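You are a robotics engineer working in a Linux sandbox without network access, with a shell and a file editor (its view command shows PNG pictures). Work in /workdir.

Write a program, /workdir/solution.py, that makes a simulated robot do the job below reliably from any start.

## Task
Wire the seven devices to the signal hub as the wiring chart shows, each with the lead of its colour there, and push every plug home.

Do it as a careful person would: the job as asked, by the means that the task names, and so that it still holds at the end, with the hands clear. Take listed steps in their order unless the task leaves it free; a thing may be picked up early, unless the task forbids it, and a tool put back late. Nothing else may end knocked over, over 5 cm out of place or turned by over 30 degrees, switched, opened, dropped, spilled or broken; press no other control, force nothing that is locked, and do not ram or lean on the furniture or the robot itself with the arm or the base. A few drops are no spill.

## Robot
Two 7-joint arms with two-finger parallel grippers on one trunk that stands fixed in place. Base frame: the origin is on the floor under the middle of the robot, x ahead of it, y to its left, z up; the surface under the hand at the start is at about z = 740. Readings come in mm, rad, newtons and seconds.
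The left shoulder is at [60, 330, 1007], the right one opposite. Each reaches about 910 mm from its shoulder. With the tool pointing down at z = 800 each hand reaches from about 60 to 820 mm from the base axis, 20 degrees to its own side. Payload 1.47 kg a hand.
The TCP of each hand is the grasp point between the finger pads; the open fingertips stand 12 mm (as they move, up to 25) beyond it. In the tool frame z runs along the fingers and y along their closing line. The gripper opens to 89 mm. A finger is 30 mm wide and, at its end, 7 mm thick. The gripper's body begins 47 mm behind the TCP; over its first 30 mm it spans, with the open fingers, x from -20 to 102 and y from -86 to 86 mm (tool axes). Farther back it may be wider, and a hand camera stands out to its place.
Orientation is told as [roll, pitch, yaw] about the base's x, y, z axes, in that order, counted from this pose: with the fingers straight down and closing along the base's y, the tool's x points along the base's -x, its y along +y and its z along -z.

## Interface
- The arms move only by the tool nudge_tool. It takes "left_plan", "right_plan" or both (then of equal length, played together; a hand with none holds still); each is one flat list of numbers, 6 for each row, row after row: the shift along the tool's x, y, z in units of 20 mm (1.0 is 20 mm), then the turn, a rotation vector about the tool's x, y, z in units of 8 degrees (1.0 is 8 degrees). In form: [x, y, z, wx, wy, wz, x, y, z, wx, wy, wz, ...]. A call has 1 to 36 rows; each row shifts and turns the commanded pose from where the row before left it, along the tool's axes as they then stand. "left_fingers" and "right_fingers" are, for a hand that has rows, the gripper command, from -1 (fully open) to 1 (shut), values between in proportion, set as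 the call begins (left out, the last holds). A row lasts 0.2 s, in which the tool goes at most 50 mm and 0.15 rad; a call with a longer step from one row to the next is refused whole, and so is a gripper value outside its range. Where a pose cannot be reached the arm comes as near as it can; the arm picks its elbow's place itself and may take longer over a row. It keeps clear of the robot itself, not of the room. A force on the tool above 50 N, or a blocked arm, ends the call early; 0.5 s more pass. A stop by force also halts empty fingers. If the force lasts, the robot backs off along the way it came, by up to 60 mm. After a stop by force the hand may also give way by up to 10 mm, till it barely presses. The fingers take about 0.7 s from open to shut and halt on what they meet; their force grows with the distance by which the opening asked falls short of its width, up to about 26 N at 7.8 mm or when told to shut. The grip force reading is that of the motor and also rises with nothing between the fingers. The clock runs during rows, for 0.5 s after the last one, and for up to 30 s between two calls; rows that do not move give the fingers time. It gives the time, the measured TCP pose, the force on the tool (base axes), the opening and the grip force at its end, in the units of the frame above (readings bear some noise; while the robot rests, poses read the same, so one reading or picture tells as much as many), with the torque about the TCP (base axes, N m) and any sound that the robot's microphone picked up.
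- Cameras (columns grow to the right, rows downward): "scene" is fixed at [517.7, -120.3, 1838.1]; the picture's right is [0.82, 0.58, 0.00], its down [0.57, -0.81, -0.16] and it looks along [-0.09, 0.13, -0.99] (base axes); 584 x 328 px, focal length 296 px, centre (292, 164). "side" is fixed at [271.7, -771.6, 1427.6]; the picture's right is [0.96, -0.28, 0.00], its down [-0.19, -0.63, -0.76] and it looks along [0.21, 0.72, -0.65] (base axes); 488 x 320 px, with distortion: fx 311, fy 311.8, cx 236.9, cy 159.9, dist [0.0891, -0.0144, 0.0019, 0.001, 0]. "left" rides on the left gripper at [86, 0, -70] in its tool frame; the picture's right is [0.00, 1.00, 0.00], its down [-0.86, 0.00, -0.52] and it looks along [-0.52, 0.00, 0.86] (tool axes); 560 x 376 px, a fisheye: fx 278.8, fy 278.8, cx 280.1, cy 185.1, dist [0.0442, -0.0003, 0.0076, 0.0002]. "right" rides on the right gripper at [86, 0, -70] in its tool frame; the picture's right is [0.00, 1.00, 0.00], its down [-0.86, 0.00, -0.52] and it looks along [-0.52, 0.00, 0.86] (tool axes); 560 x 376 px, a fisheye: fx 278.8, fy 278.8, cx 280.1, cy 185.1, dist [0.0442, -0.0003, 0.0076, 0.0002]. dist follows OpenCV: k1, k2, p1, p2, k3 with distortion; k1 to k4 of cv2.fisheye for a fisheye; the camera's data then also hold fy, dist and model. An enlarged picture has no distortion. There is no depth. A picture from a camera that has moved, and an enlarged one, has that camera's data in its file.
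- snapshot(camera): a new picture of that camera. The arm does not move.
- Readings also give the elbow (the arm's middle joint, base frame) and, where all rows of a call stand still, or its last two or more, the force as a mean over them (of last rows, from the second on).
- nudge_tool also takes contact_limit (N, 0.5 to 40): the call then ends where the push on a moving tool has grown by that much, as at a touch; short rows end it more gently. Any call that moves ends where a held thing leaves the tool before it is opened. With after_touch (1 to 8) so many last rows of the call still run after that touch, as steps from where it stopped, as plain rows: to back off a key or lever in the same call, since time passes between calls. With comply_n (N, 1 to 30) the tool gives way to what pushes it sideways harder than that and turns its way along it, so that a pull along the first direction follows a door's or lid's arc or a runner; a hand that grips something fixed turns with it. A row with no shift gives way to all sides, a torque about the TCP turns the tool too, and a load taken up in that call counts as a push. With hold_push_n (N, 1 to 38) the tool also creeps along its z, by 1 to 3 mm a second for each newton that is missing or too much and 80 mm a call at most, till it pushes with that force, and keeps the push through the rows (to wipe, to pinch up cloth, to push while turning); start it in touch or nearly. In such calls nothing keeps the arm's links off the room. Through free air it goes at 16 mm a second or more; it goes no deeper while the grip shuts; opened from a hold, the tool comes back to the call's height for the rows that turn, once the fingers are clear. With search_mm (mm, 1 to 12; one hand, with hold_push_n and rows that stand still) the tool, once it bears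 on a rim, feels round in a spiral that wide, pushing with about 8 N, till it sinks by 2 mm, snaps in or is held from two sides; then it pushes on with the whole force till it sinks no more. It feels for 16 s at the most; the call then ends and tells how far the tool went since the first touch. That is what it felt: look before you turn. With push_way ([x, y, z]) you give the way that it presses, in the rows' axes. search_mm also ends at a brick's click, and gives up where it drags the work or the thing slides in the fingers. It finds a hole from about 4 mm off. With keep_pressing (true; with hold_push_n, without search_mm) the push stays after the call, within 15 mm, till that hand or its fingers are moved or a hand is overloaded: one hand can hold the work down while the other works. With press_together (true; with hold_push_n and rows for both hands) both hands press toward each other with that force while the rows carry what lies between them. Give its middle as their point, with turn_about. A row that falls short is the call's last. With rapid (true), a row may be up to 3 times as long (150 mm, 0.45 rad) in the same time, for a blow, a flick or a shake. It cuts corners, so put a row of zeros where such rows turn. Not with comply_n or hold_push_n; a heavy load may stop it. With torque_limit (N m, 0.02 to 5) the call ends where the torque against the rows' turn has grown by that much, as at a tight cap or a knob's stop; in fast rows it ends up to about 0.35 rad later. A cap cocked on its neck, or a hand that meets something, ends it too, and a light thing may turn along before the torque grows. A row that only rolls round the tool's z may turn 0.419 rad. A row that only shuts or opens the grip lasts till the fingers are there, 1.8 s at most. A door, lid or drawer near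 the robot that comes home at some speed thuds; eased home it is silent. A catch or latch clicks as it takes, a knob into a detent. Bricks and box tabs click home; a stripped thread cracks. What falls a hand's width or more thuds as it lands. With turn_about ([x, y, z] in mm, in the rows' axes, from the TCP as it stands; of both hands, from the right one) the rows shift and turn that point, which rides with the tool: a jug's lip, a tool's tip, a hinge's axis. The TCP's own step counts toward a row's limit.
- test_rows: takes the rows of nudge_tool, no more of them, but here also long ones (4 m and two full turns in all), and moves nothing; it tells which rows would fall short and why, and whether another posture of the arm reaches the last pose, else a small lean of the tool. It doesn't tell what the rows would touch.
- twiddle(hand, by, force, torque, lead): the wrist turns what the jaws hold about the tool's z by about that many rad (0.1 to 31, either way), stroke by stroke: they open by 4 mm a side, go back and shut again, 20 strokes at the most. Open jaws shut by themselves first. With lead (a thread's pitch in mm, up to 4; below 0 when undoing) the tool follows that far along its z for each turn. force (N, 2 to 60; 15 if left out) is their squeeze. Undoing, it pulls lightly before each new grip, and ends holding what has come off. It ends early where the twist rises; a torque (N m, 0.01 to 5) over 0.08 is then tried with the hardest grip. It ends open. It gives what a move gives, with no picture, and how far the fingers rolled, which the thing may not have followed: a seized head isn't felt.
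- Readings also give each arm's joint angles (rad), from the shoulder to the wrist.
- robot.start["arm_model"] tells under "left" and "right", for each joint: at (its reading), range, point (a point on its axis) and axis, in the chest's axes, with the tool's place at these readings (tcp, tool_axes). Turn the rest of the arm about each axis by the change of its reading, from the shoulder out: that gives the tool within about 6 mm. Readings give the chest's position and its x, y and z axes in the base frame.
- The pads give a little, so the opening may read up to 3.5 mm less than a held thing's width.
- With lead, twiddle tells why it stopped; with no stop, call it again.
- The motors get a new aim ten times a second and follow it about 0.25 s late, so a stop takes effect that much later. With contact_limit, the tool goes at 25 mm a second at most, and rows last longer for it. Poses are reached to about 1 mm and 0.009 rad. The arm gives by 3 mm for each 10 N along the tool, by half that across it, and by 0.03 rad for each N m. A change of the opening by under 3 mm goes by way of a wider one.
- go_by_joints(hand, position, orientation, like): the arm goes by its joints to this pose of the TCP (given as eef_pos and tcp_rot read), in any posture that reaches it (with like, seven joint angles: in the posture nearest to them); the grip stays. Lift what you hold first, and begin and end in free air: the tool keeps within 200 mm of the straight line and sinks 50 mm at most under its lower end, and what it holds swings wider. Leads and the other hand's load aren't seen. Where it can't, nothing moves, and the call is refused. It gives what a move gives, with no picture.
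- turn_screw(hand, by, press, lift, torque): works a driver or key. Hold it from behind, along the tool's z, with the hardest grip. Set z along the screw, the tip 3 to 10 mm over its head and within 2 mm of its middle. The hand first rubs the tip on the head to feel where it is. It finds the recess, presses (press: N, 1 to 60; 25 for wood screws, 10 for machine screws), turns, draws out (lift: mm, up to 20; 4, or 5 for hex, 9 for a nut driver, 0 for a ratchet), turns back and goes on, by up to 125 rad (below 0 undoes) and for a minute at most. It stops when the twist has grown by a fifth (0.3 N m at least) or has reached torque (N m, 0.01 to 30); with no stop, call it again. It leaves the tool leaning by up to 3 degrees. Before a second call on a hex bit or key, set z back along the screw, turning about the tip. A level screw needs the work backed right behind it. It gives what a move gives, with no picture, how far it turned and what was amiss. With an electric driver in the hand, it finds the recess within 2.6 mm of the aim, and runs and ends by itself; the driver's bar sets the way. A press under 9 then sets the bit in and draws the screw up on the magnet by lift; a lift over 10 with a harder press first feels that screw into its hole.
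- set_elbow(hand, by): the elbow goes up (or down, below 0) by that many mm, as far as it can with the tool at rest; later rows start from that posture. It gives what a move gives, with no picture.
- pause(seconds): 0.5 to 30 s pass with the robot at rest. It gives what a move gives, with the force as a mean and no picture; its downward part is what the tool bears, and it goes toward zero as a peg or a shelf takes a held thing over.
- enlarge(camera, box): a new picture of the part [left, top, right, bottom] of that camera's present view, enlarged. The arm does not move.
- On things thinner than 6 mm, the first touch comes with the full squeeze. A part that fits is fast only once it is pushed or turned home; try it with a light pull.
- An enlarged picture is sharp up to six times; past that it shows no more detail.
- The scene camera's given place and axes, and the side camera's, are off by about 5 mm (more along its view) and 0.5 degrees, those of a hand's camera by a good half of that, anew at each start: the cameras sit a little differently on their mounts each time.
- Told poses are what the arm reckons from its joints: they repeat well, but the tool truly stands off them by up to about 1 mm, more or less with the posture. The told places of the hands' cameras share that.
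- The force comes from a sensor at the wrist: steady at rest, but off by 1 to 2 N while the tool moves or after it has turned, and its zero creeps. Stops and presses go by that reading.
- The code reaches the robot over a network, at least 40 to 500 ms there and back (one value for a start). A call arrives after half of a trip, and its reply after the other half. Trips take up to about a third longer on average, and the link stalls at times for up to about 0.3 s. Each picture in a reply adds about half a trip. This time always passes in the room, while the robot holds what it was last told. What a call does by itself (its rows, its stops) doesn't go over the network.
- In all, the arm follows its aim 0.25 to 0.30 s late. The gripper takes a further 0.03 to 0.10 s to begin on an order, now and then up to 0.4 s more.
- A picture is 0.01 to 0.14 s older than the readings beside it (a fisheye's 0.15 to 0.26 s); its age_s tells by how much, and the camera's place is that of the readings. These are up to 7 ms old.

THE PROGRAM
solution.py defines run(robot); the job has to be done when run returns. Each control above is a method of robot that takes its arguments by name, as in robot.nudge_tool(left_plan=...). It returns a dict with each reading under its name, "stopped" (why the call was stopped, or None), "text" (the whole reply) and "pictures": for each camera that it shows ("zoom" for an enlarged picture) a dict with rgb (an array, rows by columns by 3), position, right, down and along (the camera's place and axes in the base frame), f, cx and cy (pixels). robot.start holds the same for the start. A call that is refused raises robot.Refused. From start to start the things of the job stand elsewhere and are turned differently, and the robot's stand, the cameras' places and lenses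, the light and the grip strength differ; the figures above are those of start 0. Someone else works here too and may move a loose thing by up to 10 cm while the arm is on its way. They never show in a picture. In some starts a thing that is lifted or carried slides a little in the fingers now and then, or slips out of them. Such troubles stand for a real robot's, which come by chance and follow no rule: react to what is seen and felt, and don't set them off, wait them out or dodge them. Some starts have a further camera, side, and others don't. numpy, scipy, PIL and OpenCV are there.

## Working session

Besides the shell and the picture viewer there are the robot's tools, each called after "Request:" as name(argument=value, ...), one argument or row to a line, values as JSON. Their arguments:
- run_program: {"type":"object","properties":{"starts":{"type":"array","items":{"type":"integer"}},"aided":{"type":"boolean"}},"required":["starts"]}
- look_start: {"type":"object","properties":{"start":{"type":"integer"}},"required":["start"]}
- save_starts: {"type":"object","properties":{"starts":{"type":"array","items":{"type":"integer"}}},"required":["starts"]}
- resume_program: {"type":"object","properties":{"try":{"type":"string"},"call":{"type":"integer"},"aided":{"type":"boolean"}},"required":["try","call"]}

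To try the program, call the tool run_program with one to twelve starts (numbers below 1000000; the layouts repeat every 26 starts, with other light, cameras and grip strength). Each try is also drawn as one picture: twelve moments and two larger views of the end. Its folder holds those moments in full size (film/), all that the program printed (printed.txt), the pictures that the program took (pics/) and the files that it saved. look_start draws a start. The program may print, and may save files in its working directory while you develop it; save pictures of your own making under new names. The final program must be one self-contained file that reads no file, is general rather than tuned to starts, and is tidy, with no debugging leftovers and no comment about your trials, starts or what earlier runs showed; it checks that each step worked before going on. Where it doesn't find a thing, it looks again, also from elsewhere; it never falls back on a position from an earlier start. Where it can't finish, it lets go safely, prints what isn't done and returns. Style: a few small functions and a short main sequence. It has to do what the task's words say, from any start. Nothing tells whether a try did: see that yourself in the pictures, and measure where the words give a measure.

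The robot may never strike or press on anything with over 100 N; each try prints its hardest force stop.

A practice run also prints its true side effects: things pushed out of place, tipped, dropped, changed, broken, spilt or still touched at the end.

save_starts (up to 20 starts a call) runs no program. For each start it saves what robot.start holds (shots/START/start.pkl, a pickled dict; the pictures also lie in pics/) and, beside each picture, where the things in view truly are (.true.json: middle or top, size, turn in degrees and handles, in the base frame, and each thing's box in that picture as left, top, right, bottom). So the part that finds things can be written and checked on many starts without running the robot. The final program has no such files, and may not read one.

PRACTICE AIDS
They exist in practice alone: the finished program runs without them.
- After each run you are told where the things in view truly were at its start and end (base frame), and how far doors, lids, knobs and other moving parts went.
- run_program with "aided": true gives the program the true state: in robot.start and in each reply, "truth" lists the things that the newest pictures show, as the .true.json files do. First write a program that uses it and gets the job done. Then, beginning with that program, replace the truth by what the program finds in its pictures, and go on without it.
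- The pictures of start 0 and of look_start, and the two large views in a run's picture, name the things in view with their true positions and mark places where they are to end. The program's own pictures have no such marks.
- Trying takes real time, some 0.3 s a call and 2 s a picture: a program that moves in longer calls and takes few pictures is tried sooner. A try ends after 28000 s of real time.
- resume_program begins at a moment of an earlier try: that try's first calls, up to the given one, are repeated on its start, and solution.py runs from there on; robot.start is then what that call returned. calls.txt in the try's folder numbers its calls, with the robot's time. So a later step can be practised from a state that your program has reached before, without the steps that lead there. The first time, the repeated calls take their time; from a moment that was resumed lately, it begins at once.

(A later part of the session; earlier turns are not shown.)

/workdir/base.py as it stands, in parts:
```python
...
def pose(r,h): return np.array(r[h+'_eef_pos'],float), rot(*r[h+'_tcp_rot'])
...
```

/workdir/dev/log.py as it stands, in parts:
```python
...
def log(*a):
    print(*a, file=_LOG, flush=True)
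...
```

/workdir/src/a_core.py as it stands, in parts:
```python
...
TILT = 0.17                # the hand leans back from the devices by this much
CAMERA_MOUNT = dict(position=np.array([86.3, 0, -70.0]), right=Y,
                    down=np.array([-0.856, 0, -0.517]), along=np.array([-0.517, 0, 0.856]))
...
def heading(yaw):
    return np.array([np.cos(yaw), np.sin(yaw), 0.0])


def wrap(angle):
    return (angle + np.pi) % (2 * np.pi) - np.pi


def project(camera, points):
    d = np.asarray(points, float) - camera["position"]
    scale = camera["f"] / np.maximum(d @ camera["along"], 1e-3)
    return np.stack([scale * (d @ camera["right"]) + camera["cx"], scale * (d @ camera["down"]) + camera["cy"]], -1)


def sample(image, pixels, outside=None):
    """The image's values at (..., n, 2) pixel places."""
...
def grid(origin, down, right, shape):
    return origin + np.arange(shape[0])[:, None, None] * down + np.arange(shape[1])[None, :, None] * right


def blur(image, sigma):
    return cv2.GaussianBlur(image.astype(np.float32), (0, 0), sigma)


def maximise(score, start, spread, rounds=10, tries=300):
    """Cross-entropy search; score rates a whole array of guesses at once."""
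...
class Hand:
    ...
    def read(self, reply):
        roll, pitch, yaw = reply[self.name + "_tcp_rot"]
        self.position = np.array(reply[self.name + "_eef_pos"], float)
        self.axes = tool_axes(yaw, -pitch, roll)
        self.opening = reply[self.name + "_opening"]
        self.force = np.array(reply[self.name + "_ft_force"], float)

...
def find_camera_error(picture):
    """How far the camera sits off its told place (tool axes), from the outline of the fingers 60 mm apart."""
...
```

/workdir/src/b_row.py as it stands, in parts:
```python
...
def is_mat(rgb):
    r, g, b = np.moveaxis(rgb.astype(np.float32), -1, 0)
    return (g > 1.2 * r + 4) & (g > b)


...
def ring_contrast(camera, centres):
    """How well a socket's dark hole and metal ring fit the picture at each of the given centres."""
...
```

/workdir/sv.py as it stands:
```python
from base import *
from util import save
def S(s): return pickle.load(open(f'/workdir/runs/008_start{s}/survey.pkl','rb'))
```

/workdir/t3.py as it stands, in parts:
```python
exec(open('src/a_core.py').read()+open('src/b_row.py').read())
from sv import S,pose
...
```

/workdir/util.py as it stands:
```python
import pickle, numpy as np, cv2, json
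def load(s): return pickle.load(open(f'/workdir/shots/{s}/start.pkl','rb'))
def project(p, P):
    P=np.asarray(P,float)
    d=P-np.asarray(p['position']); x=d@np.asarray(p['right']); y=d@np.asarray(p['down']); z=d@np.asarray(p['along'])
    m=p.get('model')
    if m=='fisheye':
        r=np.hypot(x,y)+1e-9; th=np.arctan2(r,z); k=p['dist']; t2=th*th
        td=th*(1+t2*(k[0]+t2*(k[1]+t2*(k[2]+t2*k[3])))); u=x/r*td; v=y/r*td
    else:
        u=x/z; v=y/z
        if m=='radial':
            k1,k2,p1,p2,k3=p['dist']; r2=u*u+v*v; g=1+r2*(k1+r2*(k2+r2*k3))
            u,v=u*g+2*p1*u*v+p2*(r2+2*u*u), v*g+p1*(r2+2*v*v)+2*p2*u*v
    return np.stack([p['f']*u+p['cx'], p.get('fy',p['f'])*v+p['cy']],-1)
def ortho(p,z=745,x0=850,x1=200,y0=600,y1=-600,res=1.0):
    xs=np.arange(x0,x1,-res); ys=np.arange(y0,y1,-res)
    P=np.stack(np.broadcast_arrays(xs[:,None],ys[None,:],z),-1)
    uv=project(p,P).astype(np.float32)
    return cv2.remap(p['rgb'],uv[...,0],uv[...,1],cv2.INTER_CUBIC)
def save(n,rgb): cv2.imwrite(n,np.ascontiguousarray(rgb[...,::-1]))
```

View /workdir/view/a.png

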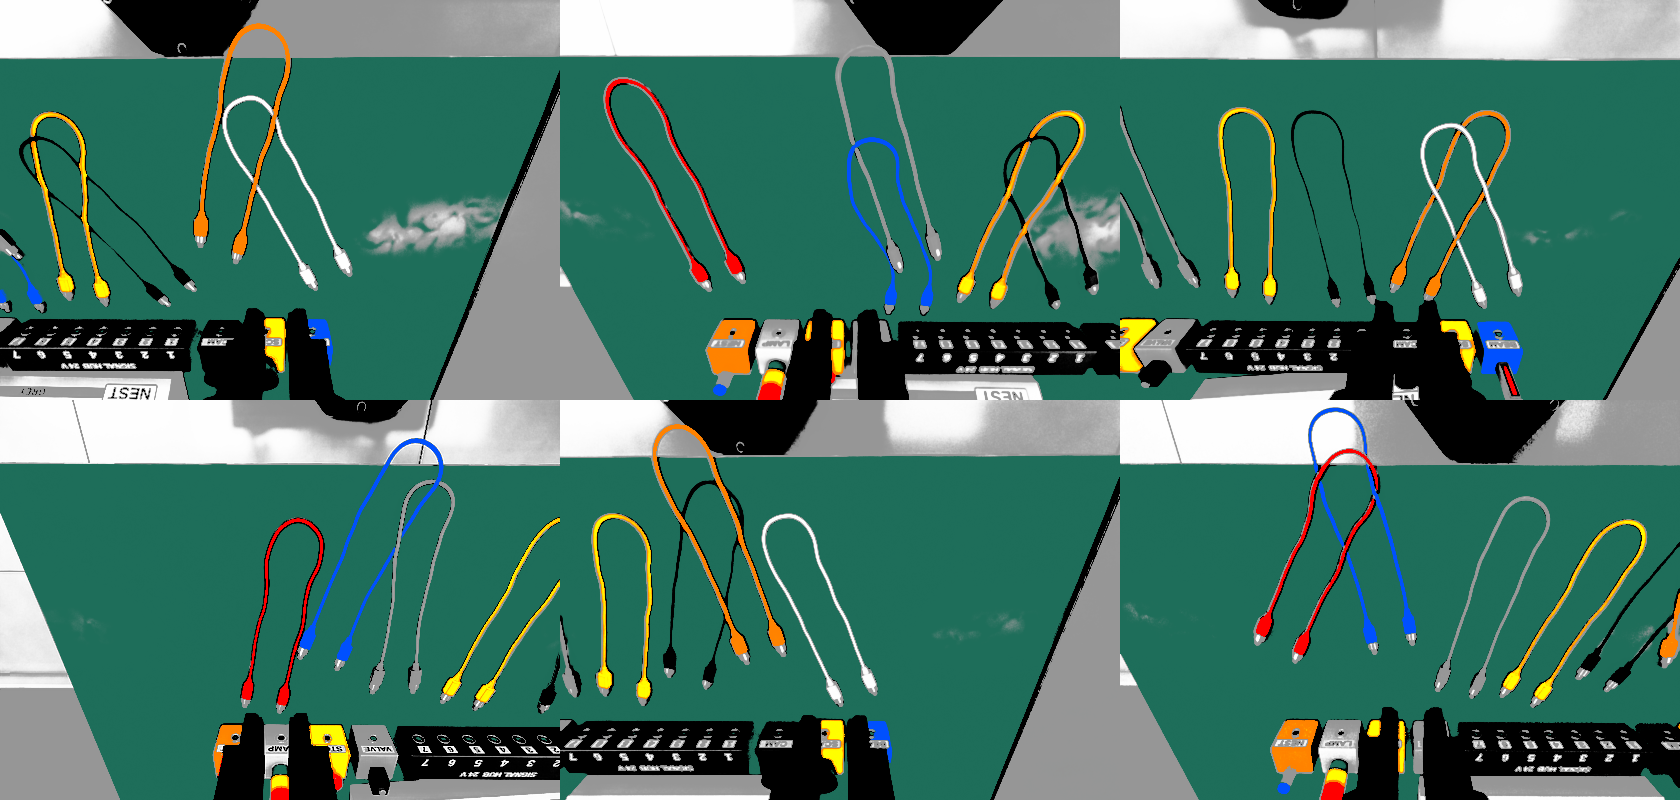

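```bash
cd /workdir; cat > src/d_leads.py <<'E'


# ---------------------------------------------------------------- the leads on the mat

LEADS = ["red", "orange", "yellow", "blue", "black", "grey", "white"]
MAT = len(LEADS)
MAT_COLOUR = np.array([0.32, 1.0, 0.83])
PLUG_RADIUS = 7.5


@dataclass
class Plug:
    lead: str
    centre: np.ndarray
    yaw: float
    score: float


def balanced(rgb):
    """The picture's colours in units of the mat's brightness, rid of the camera's colour cast."""
    return blur(rgb, 0.6) / (np.median(rgb[is_mat(rgb)], 0) / MAT_COLOUR).astype(np.float32)


def classify(colours):
    """For each pixel the index of the lead whose colour it has, or MAT."""
    hue, saturation, value = np.moveaxis(cv2.cvtColor(colours, cv2.COLOR_RGB2HSV), -1, 0)
    r, g, b = np.moveaxis(colours, -1, 0)
    green = (g - r > 0.28 * np.minimum(g + 0.3, 1)) & (g + 0.05 > b)
    vivid = (saturation > 0.35) & (saturation * value > 0.25)
    by_hue = np.array([0, 1, 2, MAT, 3, 0])[np.digitize(hue, [13, 38, 100, 195, 290])]
    return np.select([green, vivid], [MAT, by_hue], 4 + np.digitize(value, [0.68, 1.38]))


def plug_pattern(along, across):
    """Weights of a plug's own colour and of bare mat around the middle of its body, as seen from above."""
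    def part(start, end, inner, outer):
        inside = (along >= start) & (along <= end) & (abs(across) >= inner) & (abs(across) <= outer)
        return inside / inside.sum()

    own = (part(-9, 9, 0, 6) + 0.3 * part(-20, -12, 0, 3) + 0.3 * part(-36, -22, 0, 2) - part(-10, 12, 11, 15)
           - 0.5 * part(-32, -19, 7, 11) - 0.3 * part(14, 30, 0, 5) - 0.3 * part(36, 44, 0, 6))
    mat = -0.5 * part(12, 20, 0, 5) - 0.2 * part(22, 28, 0, 2.5)
    return own, mat


def find_plugs(layers, corner, cell):
    """The plugs in a map with one layer for each lead's colour and one for the mat."""
    plugs = []
    reach = int(46 / cell)
    back, right = np.mgrid[-reach:reach + 1, -reach:reach + 1] * cell
    yaws = np.radians(np.arange(-180, 180, 7.5))
    patterns = [plug_pattern(-back * np.cos(yaw) - right * np.sin(yaw), back * np.sin(yaw) - right * np.cos(yaw))
                for yaw in yaws]
    own, mat = (np.array(weights, np.float32).reshape(len(yaws), -1) for weights in zip(*patterns))
    padded = np.pad(layers, ((reach, reach), (reach, reach), (0, 0)), mode="edge")
    windows = np.lib.stride_tricks.sliding_window_view(padded, back.shape, (0, 1))
    for index, lead in enumerate(LEADS):
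        thick = blur(layers[..., index], 4 / cell) > 0.6
        rows, columns = np.nonzero(thick & (blur(layers[..., index], 12 / cell) < 0.6))
        scores = (windows[rows, columns, index].reshape(-1, back.size) @ own.T
                  + windows[rows, columns, MAT].reshape(-1, back.size) @ mat.T)
        while scores.size and scores.max() > 0.5:
            best, turn = np.unravel_index(scores.argmax(), scores.shape)
            plugs.append(Plug(lead, corner - cell * (rows[best] * X + columns[best] * Y), yaws[turn], scores.max()))
            scores[np.hypot(rows - rows[best], columns - columns[best]) * cell < 14] = 0
    return plugs


def map_layers(picture, points):
    labels = classify(balanced(picture["rgb"]))
    pixels = project(picture, points)
    return np.stack([sample((labels == k).astype(np.float32), pixels, 0) for k in range(MAT + 1)], -1)
E
cat > t4.py <<'E'
exec(open('src/a_core.py').read()+open('src/b_row.py').read()+open('src/d_leads.py').read())
from sv import S,pose
from util import save
import time,truth
np.set_printoptions(suppress=True,linewidth=200,precision=2)
pal=np.array([(255,0,0),(255,130,0),(255,255,0),(0,80,255),(0,0,0),(150,150,150),(255,255,255),(30,110,90)],np.float32)
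ims=[];errs=[]
for s in range(12):
    D=S(s); e={h:find_camera_error(D['fing_'+h])[0] for h in ('left','right')}
    f=D['face']; corner=np.array([f-25,600,748.5]); pts=grid(corner,-1.5*X,-1.5*Y,(205,780))
    L=[]
    for h in ('left','right'):
        c=dict(D['over_'+h]); c['position']=c['position']+pose(c['state'],h)[1]@e[h]
        L.append(map_layers(c,pts))
    lay=np.where((pts[...,1]>30)[...,None],L[0],L[1])
    t=time.time(); P=find_plugs(lay,corner,1.5); t=time.time()-t
    im=(lay@pal).astype(np.uint8)
    for p in P:
        a=((corner-p.centre)[1::-1]/1.5); b=a-heading(p.yaw)[1::-1]*25
        cv2.line(im,tuple(a.astype(int).tolist()),tuple(b.astype(int).tolist()),(255,0,255),1); cv2.putText(im,f'{p.score:.2f}',(int(a[0])-14,int(a[1])+22),0,0.4,(255,200,255),1)
    ims.append(im)
    for n,c,yaw in truth.plugs(s):
        q=min([p for p in P if p.lead==n],key=lambda p:np.linalg.norm(p.centre-c),default=None)
        if q is None: print('miss',s,n); continue
        errs.append(np.r_[(q.centre-c)[:2],np.degrees(wrap(q.yaw-yaw))])
    print(s,len(P),round(t,2),' '.join(f'{p.lead[:3]}{p.score:.2f}' for p in P))
errs=np.array(errs); print(errs.mean(0),errs.std(0),abs(errs).max(0))
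save('view/a.png',np.vstack([np.hstack(ims[i:i+2]) for i in range(0,12,2)]))
E
python3 t4.py
```

```text
0 79 0.14 red1.58 red1.56 red1.12 red1.09 ora1.57 ora1.57 ora1.21 ora1.11 yel1.43 yel1.40 yel1.23 yel1.19 yel1.07 yel0.99 yel0.91 yel0.90 yel0.88 yel0.84 yel0.82 yel0.82 yel0.81 yel0.81 yel0.80 yel0.79 yel0.79 yel0.77 yel0.74 yel0.74 yel0.70 yel0.69 yel0.67 yel0.65 yel0.52 blu1.60 blu1.60 blu1.18 blu1.15 bla1.57 bla1.52 bla1.32 bla1.22 bla1.20 bla1.17 bla1.16 bla1.13 bla1.12 bla1.12 bla1.10 bla1.08 bla1.06 bla1.05 bla1.05 bla1.05 bla1.05 bla1.03 bla0.95 bla0.95 bla0.92 bla0.82 gre1.42 gre1.40 gre1.24 gre1.07 gre1.07 gre0.97 gre0.96 gre0.86 gre0.77 gre0.75 gre0.66 gre0.65 gre0.59 gre0.52 gre0.51 whi1.44 whi1.41 whi0.91 whi0.85 whi0.61
1 61 0.12 red1.54 red1.53 red1.08 red0.97 ora1.58 ora1.57 ora1.22 ora1.17 yel1.58 yel1.58 yel1.28 yel1.27 yel0.68 yel0.65 yel0.64 yel0.63 yel0.63 blu1.60 blu1.59 blu1.25 blu1.23 bla1.57 bla1.56 bla1.18 bla1.16 bla1.15 bla1.14 bla1.13 bla1.12 bla1.11 bla1.11 bla1.11 bla1.09 bla1.09 bla1.09 bla1.08 bla1.06 bla1.03 bla0.97 bla0.96 bla0.92 bla0.79 bla0.76 gre1.38 gre1.37 gre0.98 gre0.95 gre0.82 gre0.76 gre0.76 gre0.74 gre0.72 gre0.72 gre0.71 gre0.63 gre0.59 gre0.57 whi1.46 whi1.45 whi0.86 whi0.85
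2 58 0.1 red1.51 red1.47 red0.98 red0.96 ora1.57 ora1.49 ora1.15 ora0.98 ora0.58 yel1.54 yel1.21 yel1.08 yel1.04 yel0.64 blu1.60 blu1.56 blu1.19 blu1.15 bla1.50 bla1.38 bla0.93 bla0.88 bla0.79 bla0.79 bla0.72 bla0.52 gre1.30 gre1.30 gre1.20 gre1.10 gre0.90 gre0.89 gre0.81 gre0.77 gre0.76 gre0.76 gre0.76 gre0.75 gre0.69 gre0.68 gre0.67 gre0.66 gre0.66 gre0.61 gre0.59 gre0.57 gre0.55 gre0.52 whi1.42 whi1.35 whi1.24 whi1.02 whi1.01 whi0.88 whi0.83 whi0.72 whi0.56 whi0.50
3 60 0.14 red1.57 red1.55 red1.05 red1.04 ora1.55 ora1.54 ora1.09 ora1.08 yel1.57 yel1.52 yel1.20 yel1.17 yel0.51 blu1.58 blu1.56 blu1.12 blu1.06 bla1.52 bla1.49 bla1.18 bla1.15 bla1.15 bla1.13 bla1.13 bla1.13 bla1.12 bla1.12 bla1.12 bla1.11 bla1.11 bla1.11 bla1.10 bla1.07 bla1.06 bla1.06 bla1.04 bla0.93 bla0.73 bla0.68 bla0.64 bla0.54 bla0.53 gre1.39 gre1.31 gre0.89 gre0.86 gre0.82 gre0.71 gre0.68 gre0.68 gre0.68 gre0.66 gre0.66 gre0.64 gre0.54 gre0.53 whi1.44 whi1.42 whi0.87 whi0.85
4 63 0.11 red1.53 red1.53 red0.97 red0.90 ora1.56 ora1.55 ora1.17 ora1.13 yel1.46 yel1.22 yel1.05 yel0.97 yel0.73 yel0.67 blu1.60 blu1.59 blu1.16 blu1.15 bla1.47 bla1.47 bla1.26 bla1.17 bla1.12 bla1.11 bla1.10 bla1.09 bla1.09 bla1.06 bla1.06 bla1.06 bla1.05 bla1.04 bla1.04 bla0.97 bla0.95 bla0.94 bla0.92 bla0.90 bla0.75 bla0.56 gre1.31 gre1.24 gre1.20 gre1.04 gre0.94 gre0.92 gre0.80 gre0.79 gre0.77 gre0.74 gre0.73 gre0.73 gre0.71 gre0.71 gre0.70 gre0.68 gre0.67 gre0.66 gre0.65 gre0.64 gre0.64 whi1.33 whi1.29
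5 70 0.11 red1.56 red1.52 red1.11 red0.95 ora1.55 ora1.55 ora1.08 ora1.04 yel1.43 yel1.29 yel1.23 yel1.15 yel0.87 yel0.83 yel0.81 yel0.74 yel0.71 yel0.70 yel0.65 yel0.64 yel0.63 yel0.57 yel0.56 blu1.59 blu1.57 blu1.20 blu1.10 bla1.54 bla1.47 bla1.29 bla1.20 bla1.16 bla1.15 bla1.14 bla1.14 bla1.13 bla1.13 bla1.12 bla1.12 bla1.08 bla1.07 bla1.06 bla1.04 bla1.02 bla0.98 bla0.92 bla0.90 bla0.63 gre1.36 gre1.34 gre1.23 gre1.04 gre1.00 gre0.92 gre0.77 gre0.72 gre0.71 gre0.71 gre0.69 gre0.68 gre0.67 gre0.65 gre0.65 gre0.60 gre0.56 gre0.53 whi1.45 whi1.43 whi0.87 whi0.84
6 47 0.1 red1.54 red1.50 red1.15 red1.06 ora1.60 ora1.60 ora1.16 ora1.15 ora0.65 ora0.63 yel1.40 yel1.22 yel1.09 yel0.92 yel0.82 yel0.62 yel0.57 blu1.60 blu1.59 blu1.27 blu1.17 bla1.50 bla1.47 bla0.93 bla0.90 gre1.34 gre1.34 gre1.20 gre0.99 gre0.89 gre0.85 gre0.84 gre0.83 gre0.82 gre0.81 gre0.79 gre0.79 gre0.78 gre0.76 gre0.75 gre0.68 gre0.63 gre0.58 whi1.44 whi1.42 whi0.88 whi0.83
7 43 0.08 red1.46 red1.44 red0.96 red0.92 ora1.53 ora1.44 ora0.96 ora0.94 yel1.56 yel1.33 yel1.28 yel1.14 yel0.68 yel0.50 blu1.60 blu1.57 blu1.26 blu1.15 blu0.73 bla1.54 bla1.49 bla1.09 bla1.09 gre1.32 gre1.30 gre0.98 gre0.97 gre0.78 gre0.77 gre0.72 gre0.72 gre0.71 gre0.68 gre0.67 gre0.66 gre0.63 gre0.62 gre0.58 gre0.54 whi1.43 whi1.40 whi0.78 whi0.70
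8 62 0.1 red1.54 red1.53 red1.10 red0.94 ora1.50 ora1.48 ora0.93 ora0.74 yel1.59 yel1.58 yel1.23 yel1.21 yel0.53 yel0.50 blu1.60 blu1.59 blu1.16 blu1.08 bla1.55 bla1.54 bla1.18 bla1.17 bla1.16 bla1.15 bla1.15 bla1.15 bla1.14 bla1.14 bla1.13 bla1.12 bla1.12 bla1.11 bla1.11 bla1.10 bla1.10 bla1.10 bla1.09 bla1.08 bla1.04 bla1.02 bla1.01 bla0.72 gre1.37 gre1.36 gre0.95 gre0.84 gre0.79 gre0.78 gre0.78 gre0.76 gre0.76 gre0.75 gre0.74 gre0.73 gre0.72 gre0.70 gre0.64 gre0.64 gre0.64 gre0.61 whi1.37 whi1.37
9 64 0.09 red1.56 red1.52 red1.01 red1.01 ora1.52 ora1.52 ora1.06 ora1.00 ora0.55 ora0.52 yel1.56 yel1.55 yel1.26 yel1.25 yel0.64 yel0.60 blu1.60 blu1.57 blu1.25 blu1.24 bla1.57 bla1.48 bla1.18 bla1.16 bla1.15 bla1.14 bla1.14 bla1.14 bla1.14 bla1.13 bla1.11 bla1.11 bla1.11 bla1.10 bla1.10 bla1.09 bla1.08 bla1.07 bla1.06 bla1.02 bla0.97 bla0.72 gre1.37 gre1.33 gre0.92 gre0.92 gre0.80 gre0.79 gre0.79 gre0.78 gre0.78 gre0.77 gre0.70 gre0.65 gre0.64 gre0.63 gre0.62 gre0.62 gre0.60 gre0.59 whi1.48 whi1.37 whi0.73 whi0.72
10 44 0.08 red1.48 red1.48 red1.02 red0.94 ora1.57 ora1.55 ora1.10 ora1.10 yel1.54 yel1.09 yel0.93 yel0.76 yel0.72 yel0.53 blu1.58 blu1.54 blu1.21 blu1.09 bla1.57 bla1.52 bla1.08 bla1.05 gre1.36 gre1.32 gre0.89 gre0.81 gre0.71 gre0.70 gre0.70 gre0.69 gre0.69 gre0.68 gre0.68 gre0.67 gre0.67 gre0.65 gre0.64 gre0.61 gre0.61 gre0.57 whi1.47 whi1.47 whi0.97 whi0.88
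11 56 0.09 red1.57 red1.56 red1.09 red1.02 ora1.58 ora1.58 ora1.19 ora1.12 yel1.55 yel1.48 yel1.30 yel1.27 yel0.79 yel0.65 yel0.63 yel0.51 blu1.59 blu1.59 blu1.31 blu1.26 bla1.49 bla1.39 bla0.91 bla0.74 bla0.63 gre1.33 gre1.33 gre1.06 gre1.06 gre0.85 gre0.85 gre0.84 gre0.80 gre0.77 gre0.77 gre0.77 gre0.72 gre0.72 gre0.69 gre0.68 gre0.59 gre0.56 gre0.55 gre0.52 whi1.47 whi1.45 whi1.23 whi0.93 whi0.91 whi0.87 whi0.84 whi0.82 whi0.76 whi0.72 whi0.56 whi0.53
[2.16 0.52 0.6 ] [2.67 2.38 2.51] [ 7.03  6.11 10.5 ]
```

View /workdir/view/a.png

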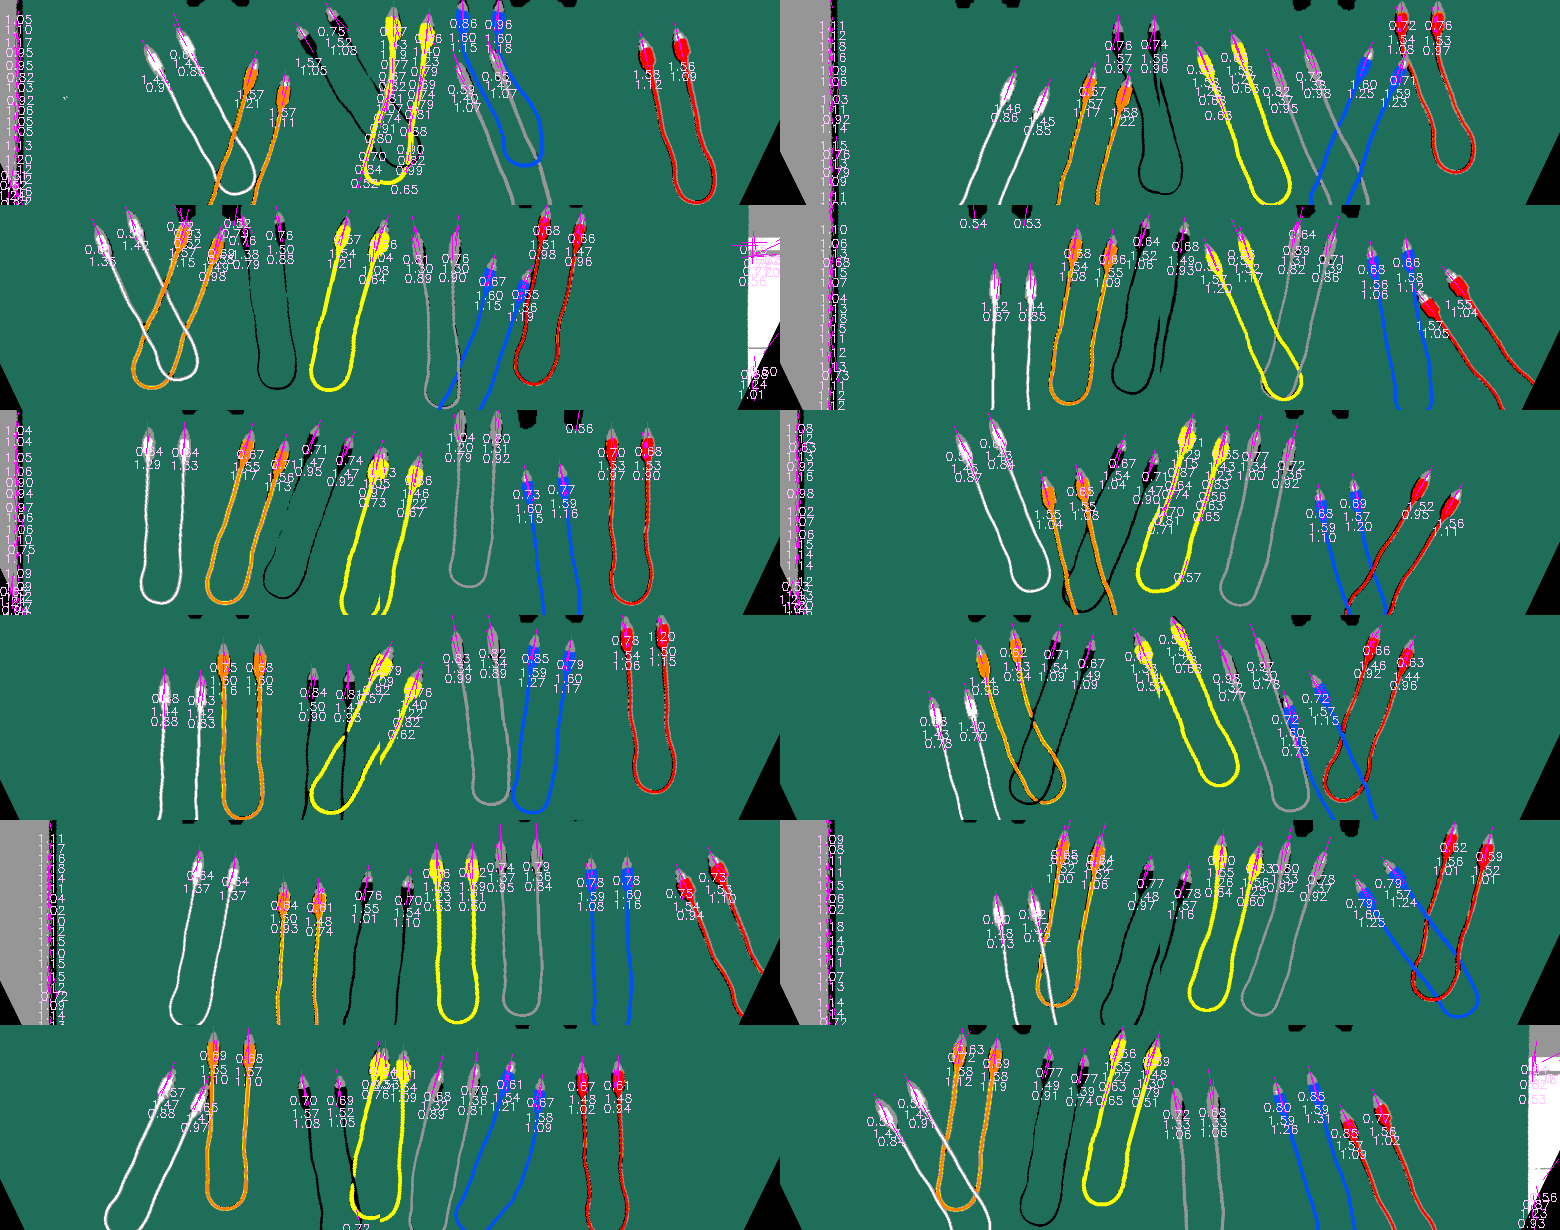

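```bash
cd /workdir; cat > src/e_fit.py <<'E'


# ---------------------------------------------------------------- a plug from close by

def plug_edges():
    """Points on the edges of a plug seen from behind and above, and the way across each (forward, left, up)."""
    edges = []
    for s in (-1, 1):
        edges += [(a, 7.5 * s, 4.5, 0, s, 0) for a in np.linspace(-9, 10, 6)]
        edges += [(a, (6.4 + a / 7) * s, 0, 0, s, 0) for a in np.linspace(-20, -16, 3)]
        edges += [(a, 4 * s, 1, 0, s, 0) for a in (28, 30)]
        edges += [(a, y * s, z, 0, 0, 1) for a in (-11, 11) for y, z in ((1, 7.5), (2.5, 7.5), (4, 7.5), (6, 6))]
        edges += [(-11, y * s, z, 0, s * ny, nz) for y, z, ny, nz in ((7.5, 0, 1, 0), (7.5, -3, 1, 0), (6, -6, 0.7, -0.7))]
        for a, radius, turns in ((21, 7, (0.7, 0.9, 1.1, 1.3)), (31, 4, (0.1, 0.3, 0.5, 0.7, 0.9, 1.1))):
            edges += [(a, s * radius * np.sin(t), radius * np.cos(t), 0, s * np.sin(t), np.cos(t)) for t in turns]
    return np.hsplit(np.array(edges, float), 2)


def plug_axes(yaw, pitch):
    return Rotation.from_euler("yz", np.stack([-pitch, yaw], -1)).as_matrix()


def fit_plug(picture, pose, spread):
    """The pose (x, y, z, yaw, pitch) near the given one at which a plug's edges fit the picture, and how well."""
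    image = np.log(blur(picture["rgb"], 1.2) + 15)
    points, normals = plug_edges()

    def contrast(poses, widths):
        axes = plug_axes(poses[:, 3], poses[:, 4])

        def seen(offset):
            return sample(image, project(picture, poses[:, None, :3] + (points + offset * normals) @ axes.swapaxes(1, 2)))
        steps = [np.tanh(3 * np.linalg.norm(seen(width) - seen(-width), axis=-1)).mean(1) for width in widths]
        return np.mean(steps, 0) - 0.004 * (((poses - pose) / spread) ** 2).sum(1)

    rough, _ = maximise(lambda poses: contrast(poses, (0.4, 1.2)), pose, spread, tries=1000, rounds=8)
    return maximise(lambda poses: contrast(poses, (0.2, 0.5)), rough, np.array(spread) / 4)
E
cat > t5.py <<'E'
exec(open('src/a_core.py').read()+open('src/b_row.py').read()+open('src/d_leads.py').read()+open('src/e_fit.py').read())
from util import save
import time,pickle,glob
np.set_printoptions(suppress=True,linewidth=200,precision=2)
def draw(c,pose,crop=None):
    im=c['rgb'].copy(); pts,_=plug_edges()
    uv=project(c,pose[:3]+pts@plug_axes(pose[3],pose[4]).T)
    k=2; im=cv2.resize(im,None,fx=k,fy=k,interpolation=cv2.INTER_CUBIC)
    for u in uv: cv2.circle(im,tuple(((u+.5)*k).astype(int).tolist()),2,(255,0,255),-1)
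    m=((uv.mean(0)+.5)*k).astype(int); m=np.clip(m,280,im.shape[0]-280)
    return im[m[1]-280:m[1]+280,m[0]-200:m[0]+200]
if __name__=='__main__':
    ims=[]
    c=pickle.load(open('runs/010_start4/hover1.pkl','rb'))
    t=time.time(); p,sc=fit_plug(c,np.array([551,319,747.5,0.05,0]),[4,4,0.5,0.12,0.03]); print(p,sc,time.time()-t); ims.append(draw(c,p))
    for f in ['runs/010_start4/hand_a.pkl','runs/010_start4/hand_b.pkl']+sorted(glob.glob('runs/011_start4/hand_*.pkl'))[:5]:
        c,pos,ax,off=pickle.load(open(f,'rb')); g=pos+ax@off
        p,sc=fit_plug(c,np.r_[g,0,0],[3,0.5,2,0.01,0.1]); print(p[:3]-g,np.degrees(p[3:]),sc); ims.append(draw(c,p))
    save('view/a.png',np.vstack([np.hstack(ims[:4]),np.hstack(ims[4:8])]))
E
python3 t5.py
```

```text
[548.49 322.58 747.59  -0.04  -0.04] 0.7525103979574541 0.18602633476257324
[ 1.06 -0.14 -2.17] [-0.1   0.88] 0.7603527232254772
[ 1.07 -0.12 -1.98] [-0.12  0.86] 0.7448227101489766
[-0.1  -0.22 -0.5 ] [ 0.04 -0.6 ] 0.7617957622425994
[-0.79 -0.16 -1.23] [0.19 1.55] 0.7810379003097532
[-0.74  0.11 -1.36] [0.29 1.37] 0.7788531765928562
[ 0.4  -0.07 -2.04] [-0.07  0.74] 0.7601630051686648
[ 0.04  0.18 -1.87] [-0.17  0.65] 0.7842022538499055
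```

View /workdir/view/a.png

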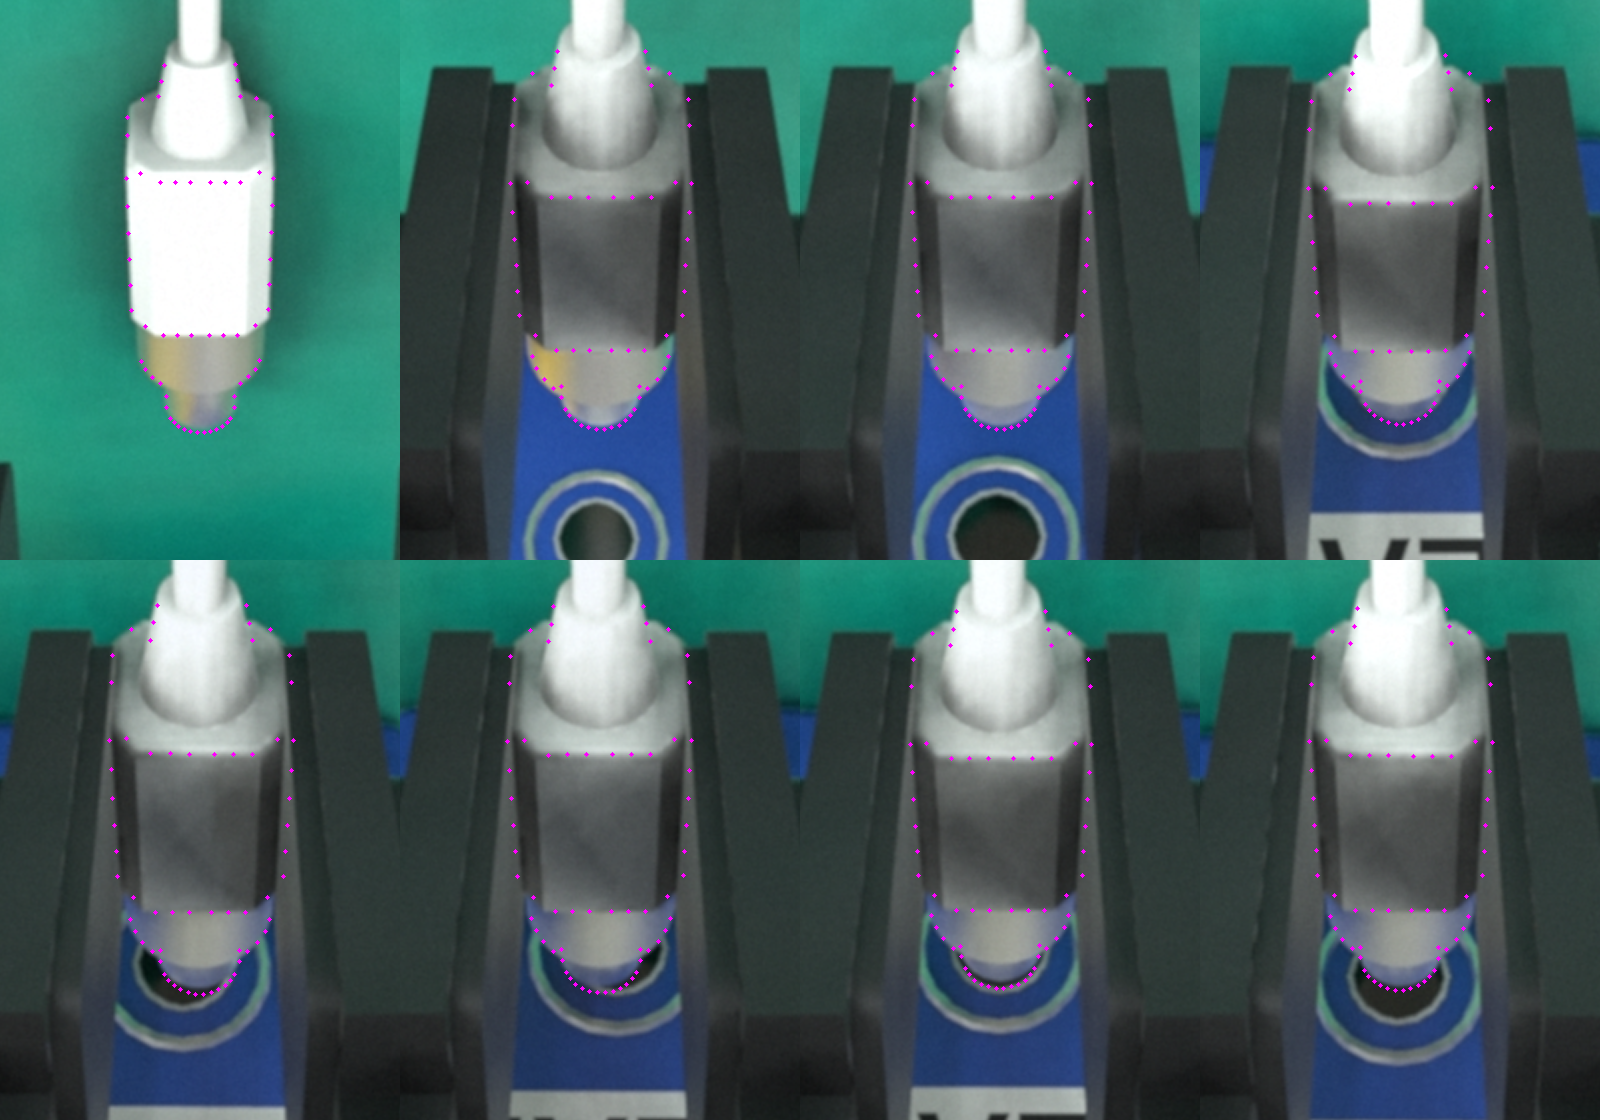

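```bash
cd /workdir; cat > t6.py <<'E'
exec(open('t5.py').read().split("if __name__")[0])
for f in ['runs/010_start4/hand_a.pkl','runs/010_start4/hand_b.pkl']:
    c,pos,ax,off=pickle.load(open(f,'rb'))
    for x in (630.5,632):
        m,sc=maximise(lambda g: ring_contrast(c,np.c_[np.full(len(g),x),g]),[327,773],[2,2]); print(x,m,sc)
    # radial profile
    im=c['rgb'].mean(2).astype(np.float32); t=np.linspace(0,6.28,40); sp=np.cos(t)[:,None]*Y+np.sin(t)[:,None]*Z
    print([ (r,int(sample(im,project(c,np.r_[632,m]+r*sp)).mean())) for r in np.arange(3,10.5,0.3).round(1).tolist()])
# central profiles on the top surfaces
c=pickle.load(open('runs/010_start4/hover1.pkl','rb'))
print(c['position'],c['f'])
def ray(c,u,v):
    d=c['along']+(u-c['cx'])/c['f']*c['right']+(v-c['cy'])/c['f']*c['down']; return d
def hit(c,u,v,z): d=ray(c,u,v); return c['position']+d*(z-c['position'][2])/d[2]
col=c['rgb'][:,282:287].astype(float).mean(1); g=np.linalg.norm(np.diff(np.log(col+15),axis=0),axis=1)
for v in range(150,420):
    if g[v]>0.02 and g[v]==g[v-3:v+4].max(): print('hover',v+.5,g[v].round(2),[hit(c,284,v+.5,z)[0].round(1) for z in (755,754.5,751.5,752.5,751)])
c,pos,ax,off=pickle.load(open('runs/010_start4/hand_a.pkl','rb')); b=pos+ax@off; print(b)
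col=c['rgb'][:,277:283].astype(float).mean(1); g=np.linalg.norm(np.diff(np.log(col+15),axis=0),axis=1)
for v in range(80,320):
    if g[v]>0.02 and g[v]==g[v-3:v+4].max(): print('hand',v+.5,g[v].round(2),[(hit(c,280,v+.5,b[2]+z)[0]-b[0]).round(1) for z in (7.5,7,4,5,3.5)])
E
python3 t6.py | sed 's/np.float64//g'
```

```text
630.5 [326.9  772.04] 1.8597984313964844
632 [326.92 771.4 ] 1.8635358810424805
[(3.0, 57), (3.3, 55), (3.6, 53), (3.9, 53), (4.2, 61), (4.5, 94), (4.8, 135), (5.1, 145), (5.4, 123), (5.7, 101), (6.0, 96), (6.3, 96), (6.6, 96), (6.9, 95), (7.2, 95), (7.5, 101), (7.8, 119), (8.1, 139), (8.4, 146), (8.7, 145), (9.0, 136), (9.3, 116), (9.6, 98), (9.9, 94), (10.2, 95)]
630.5 [326.98 772.02] 1.921562671661377
632 [326.97 771.41] 1.9196010828018188
[(3.0, 36), (3.3, 35), (3.6, 35), (3.9, 35), (4.2, 41), (4.5, 75), (4.8, 122), (5.1, 133), (5.4, 108), (5.7, 87), (6.0, 84), (6.3, 84), (6.6, 84), (6.9, 83), (7.2, 82), (7.5, 86), (7.8, 106), (8.1, 127), (8.4, 131), (8.7, 131), (9.0, 128), (9.3, 105), (9.6, 84), (9.9, 80), (10.2, 80)]
[429.29 327.71 890.26] 865.6
hover 211.5 0.14 [(524.2), (524.6), (526.7), (526.0), (527.0)]
hover 257.5 0.11 [(535.3), (535.7), (538.1), (537.3), (538.5)]
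hover 263.5 0.14 [(536.8), (537.2), (539.6), (538.8), (540.0)]
hover 345.5 0.32 [(559.5), (560.0), (562.9), (561.9), (563.3)]
hover 374.5 0.07 [(568.5), (569.0), (572.1), (571.0), (572.6)]
hover 382.5 0.03 [(571.0), (571.6), (574.7), (573.7), (575.2)]
hover 392.5 0.31 [(574.3), (574.9), (578.1), (577.0), (578.6)]
hover 405.5 0.03 [(578.7), (579.3), (582.6), (581.5), (583.1)]
hover 413.5 0.03 [(581.5), (582.0), (585.4), (584.3), (586.0)]
hover 417.5 0.05 [(582.9), (583.4), (586.8), (585.7), (587.4)]
[556.52 327.74 777.57]
hand 105.5 0.02 [(-30.9), (-30.4), (-27.2), (-28.3), (-26.7)]
hand 117.5 0.03 [(-28.5), (-27.9), (-24.7), (-25.8), (-24.1)]
hand 121.5 0.02 [(-27.6), (-27.1), (-23.8), (-24.9), (-23.3)]
hand 127.5 0.02 [(-26.4), (-25.8), (-22.5), (-23.6), (-21.9)]
hand 138.5 0.02 [(-24.0), (-23.4), (-20.0), (-21.1), (-19.4)]
hand 164.5 0.05 [(-18.1), (-17.5), (-13.8), (-15.0), (-13.2)]
hand 172.5 0.14 [(-16.2), (-15.6), (-11.8), (-13.1), (-11.2)]
hand 179.5 0.02 [(-14.5), (-13.9), (-10.0), (-11.3), (-9.4)]
hand 187.5 0.11 [(-12.5), (-11.9), (-7.9), (-9.2), (-7.2)]
hand 195.5 0.04 [(-10.5), (-9.8), (-5.8), (-7.1), (-5.1)]
hand 201.5 0.02 [(-8.9), (-8.2), (-4.1), (-5.5), (-3.4)]
hand 211.5 0.02 [(-6.3), (-5.5), (-1.3), (-2.7), (-0.6)]
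hand 218.5 0.03 [(-4.3), (-3.6), (0.8), (-0.7), (1.5)]
hand 224.5 0.02 [(-2.6), (-1.9), (2.5), (1.1), (3.3)]
hand 236.5 0.06 [(0.8), (1.6), (6.2), (4.7), (7.0)]
hand 244.5 0.05 [(3.2), (4.0), (8.7), (7.2), (9.5)]
hand 249.5 0.05 [(4.8), (5.6), (10.3), (8.7), (11.1)]
hand 253.5 0.05 [(6.0), (6.8), (11.6), (10.0), (12.5)]
hand 262.5 0.07 [(8.9), (9.7), (14.7), (13.0), (15.5)]
hand 278.5 0.02 [(14.2), (15.1), (20.3), (18.5), (21.1)]
hand 289.5 0.03 [(18.0), (18.9), (24.3), (22.5), (25.2)]
hand 300.5 0.48 [(22.1), (23.0), (28.5), (26.7), (29.5)]
hand 307.5 0.04 [(24.7), (25.6), (31.3), (29.4), (32.3)]
```

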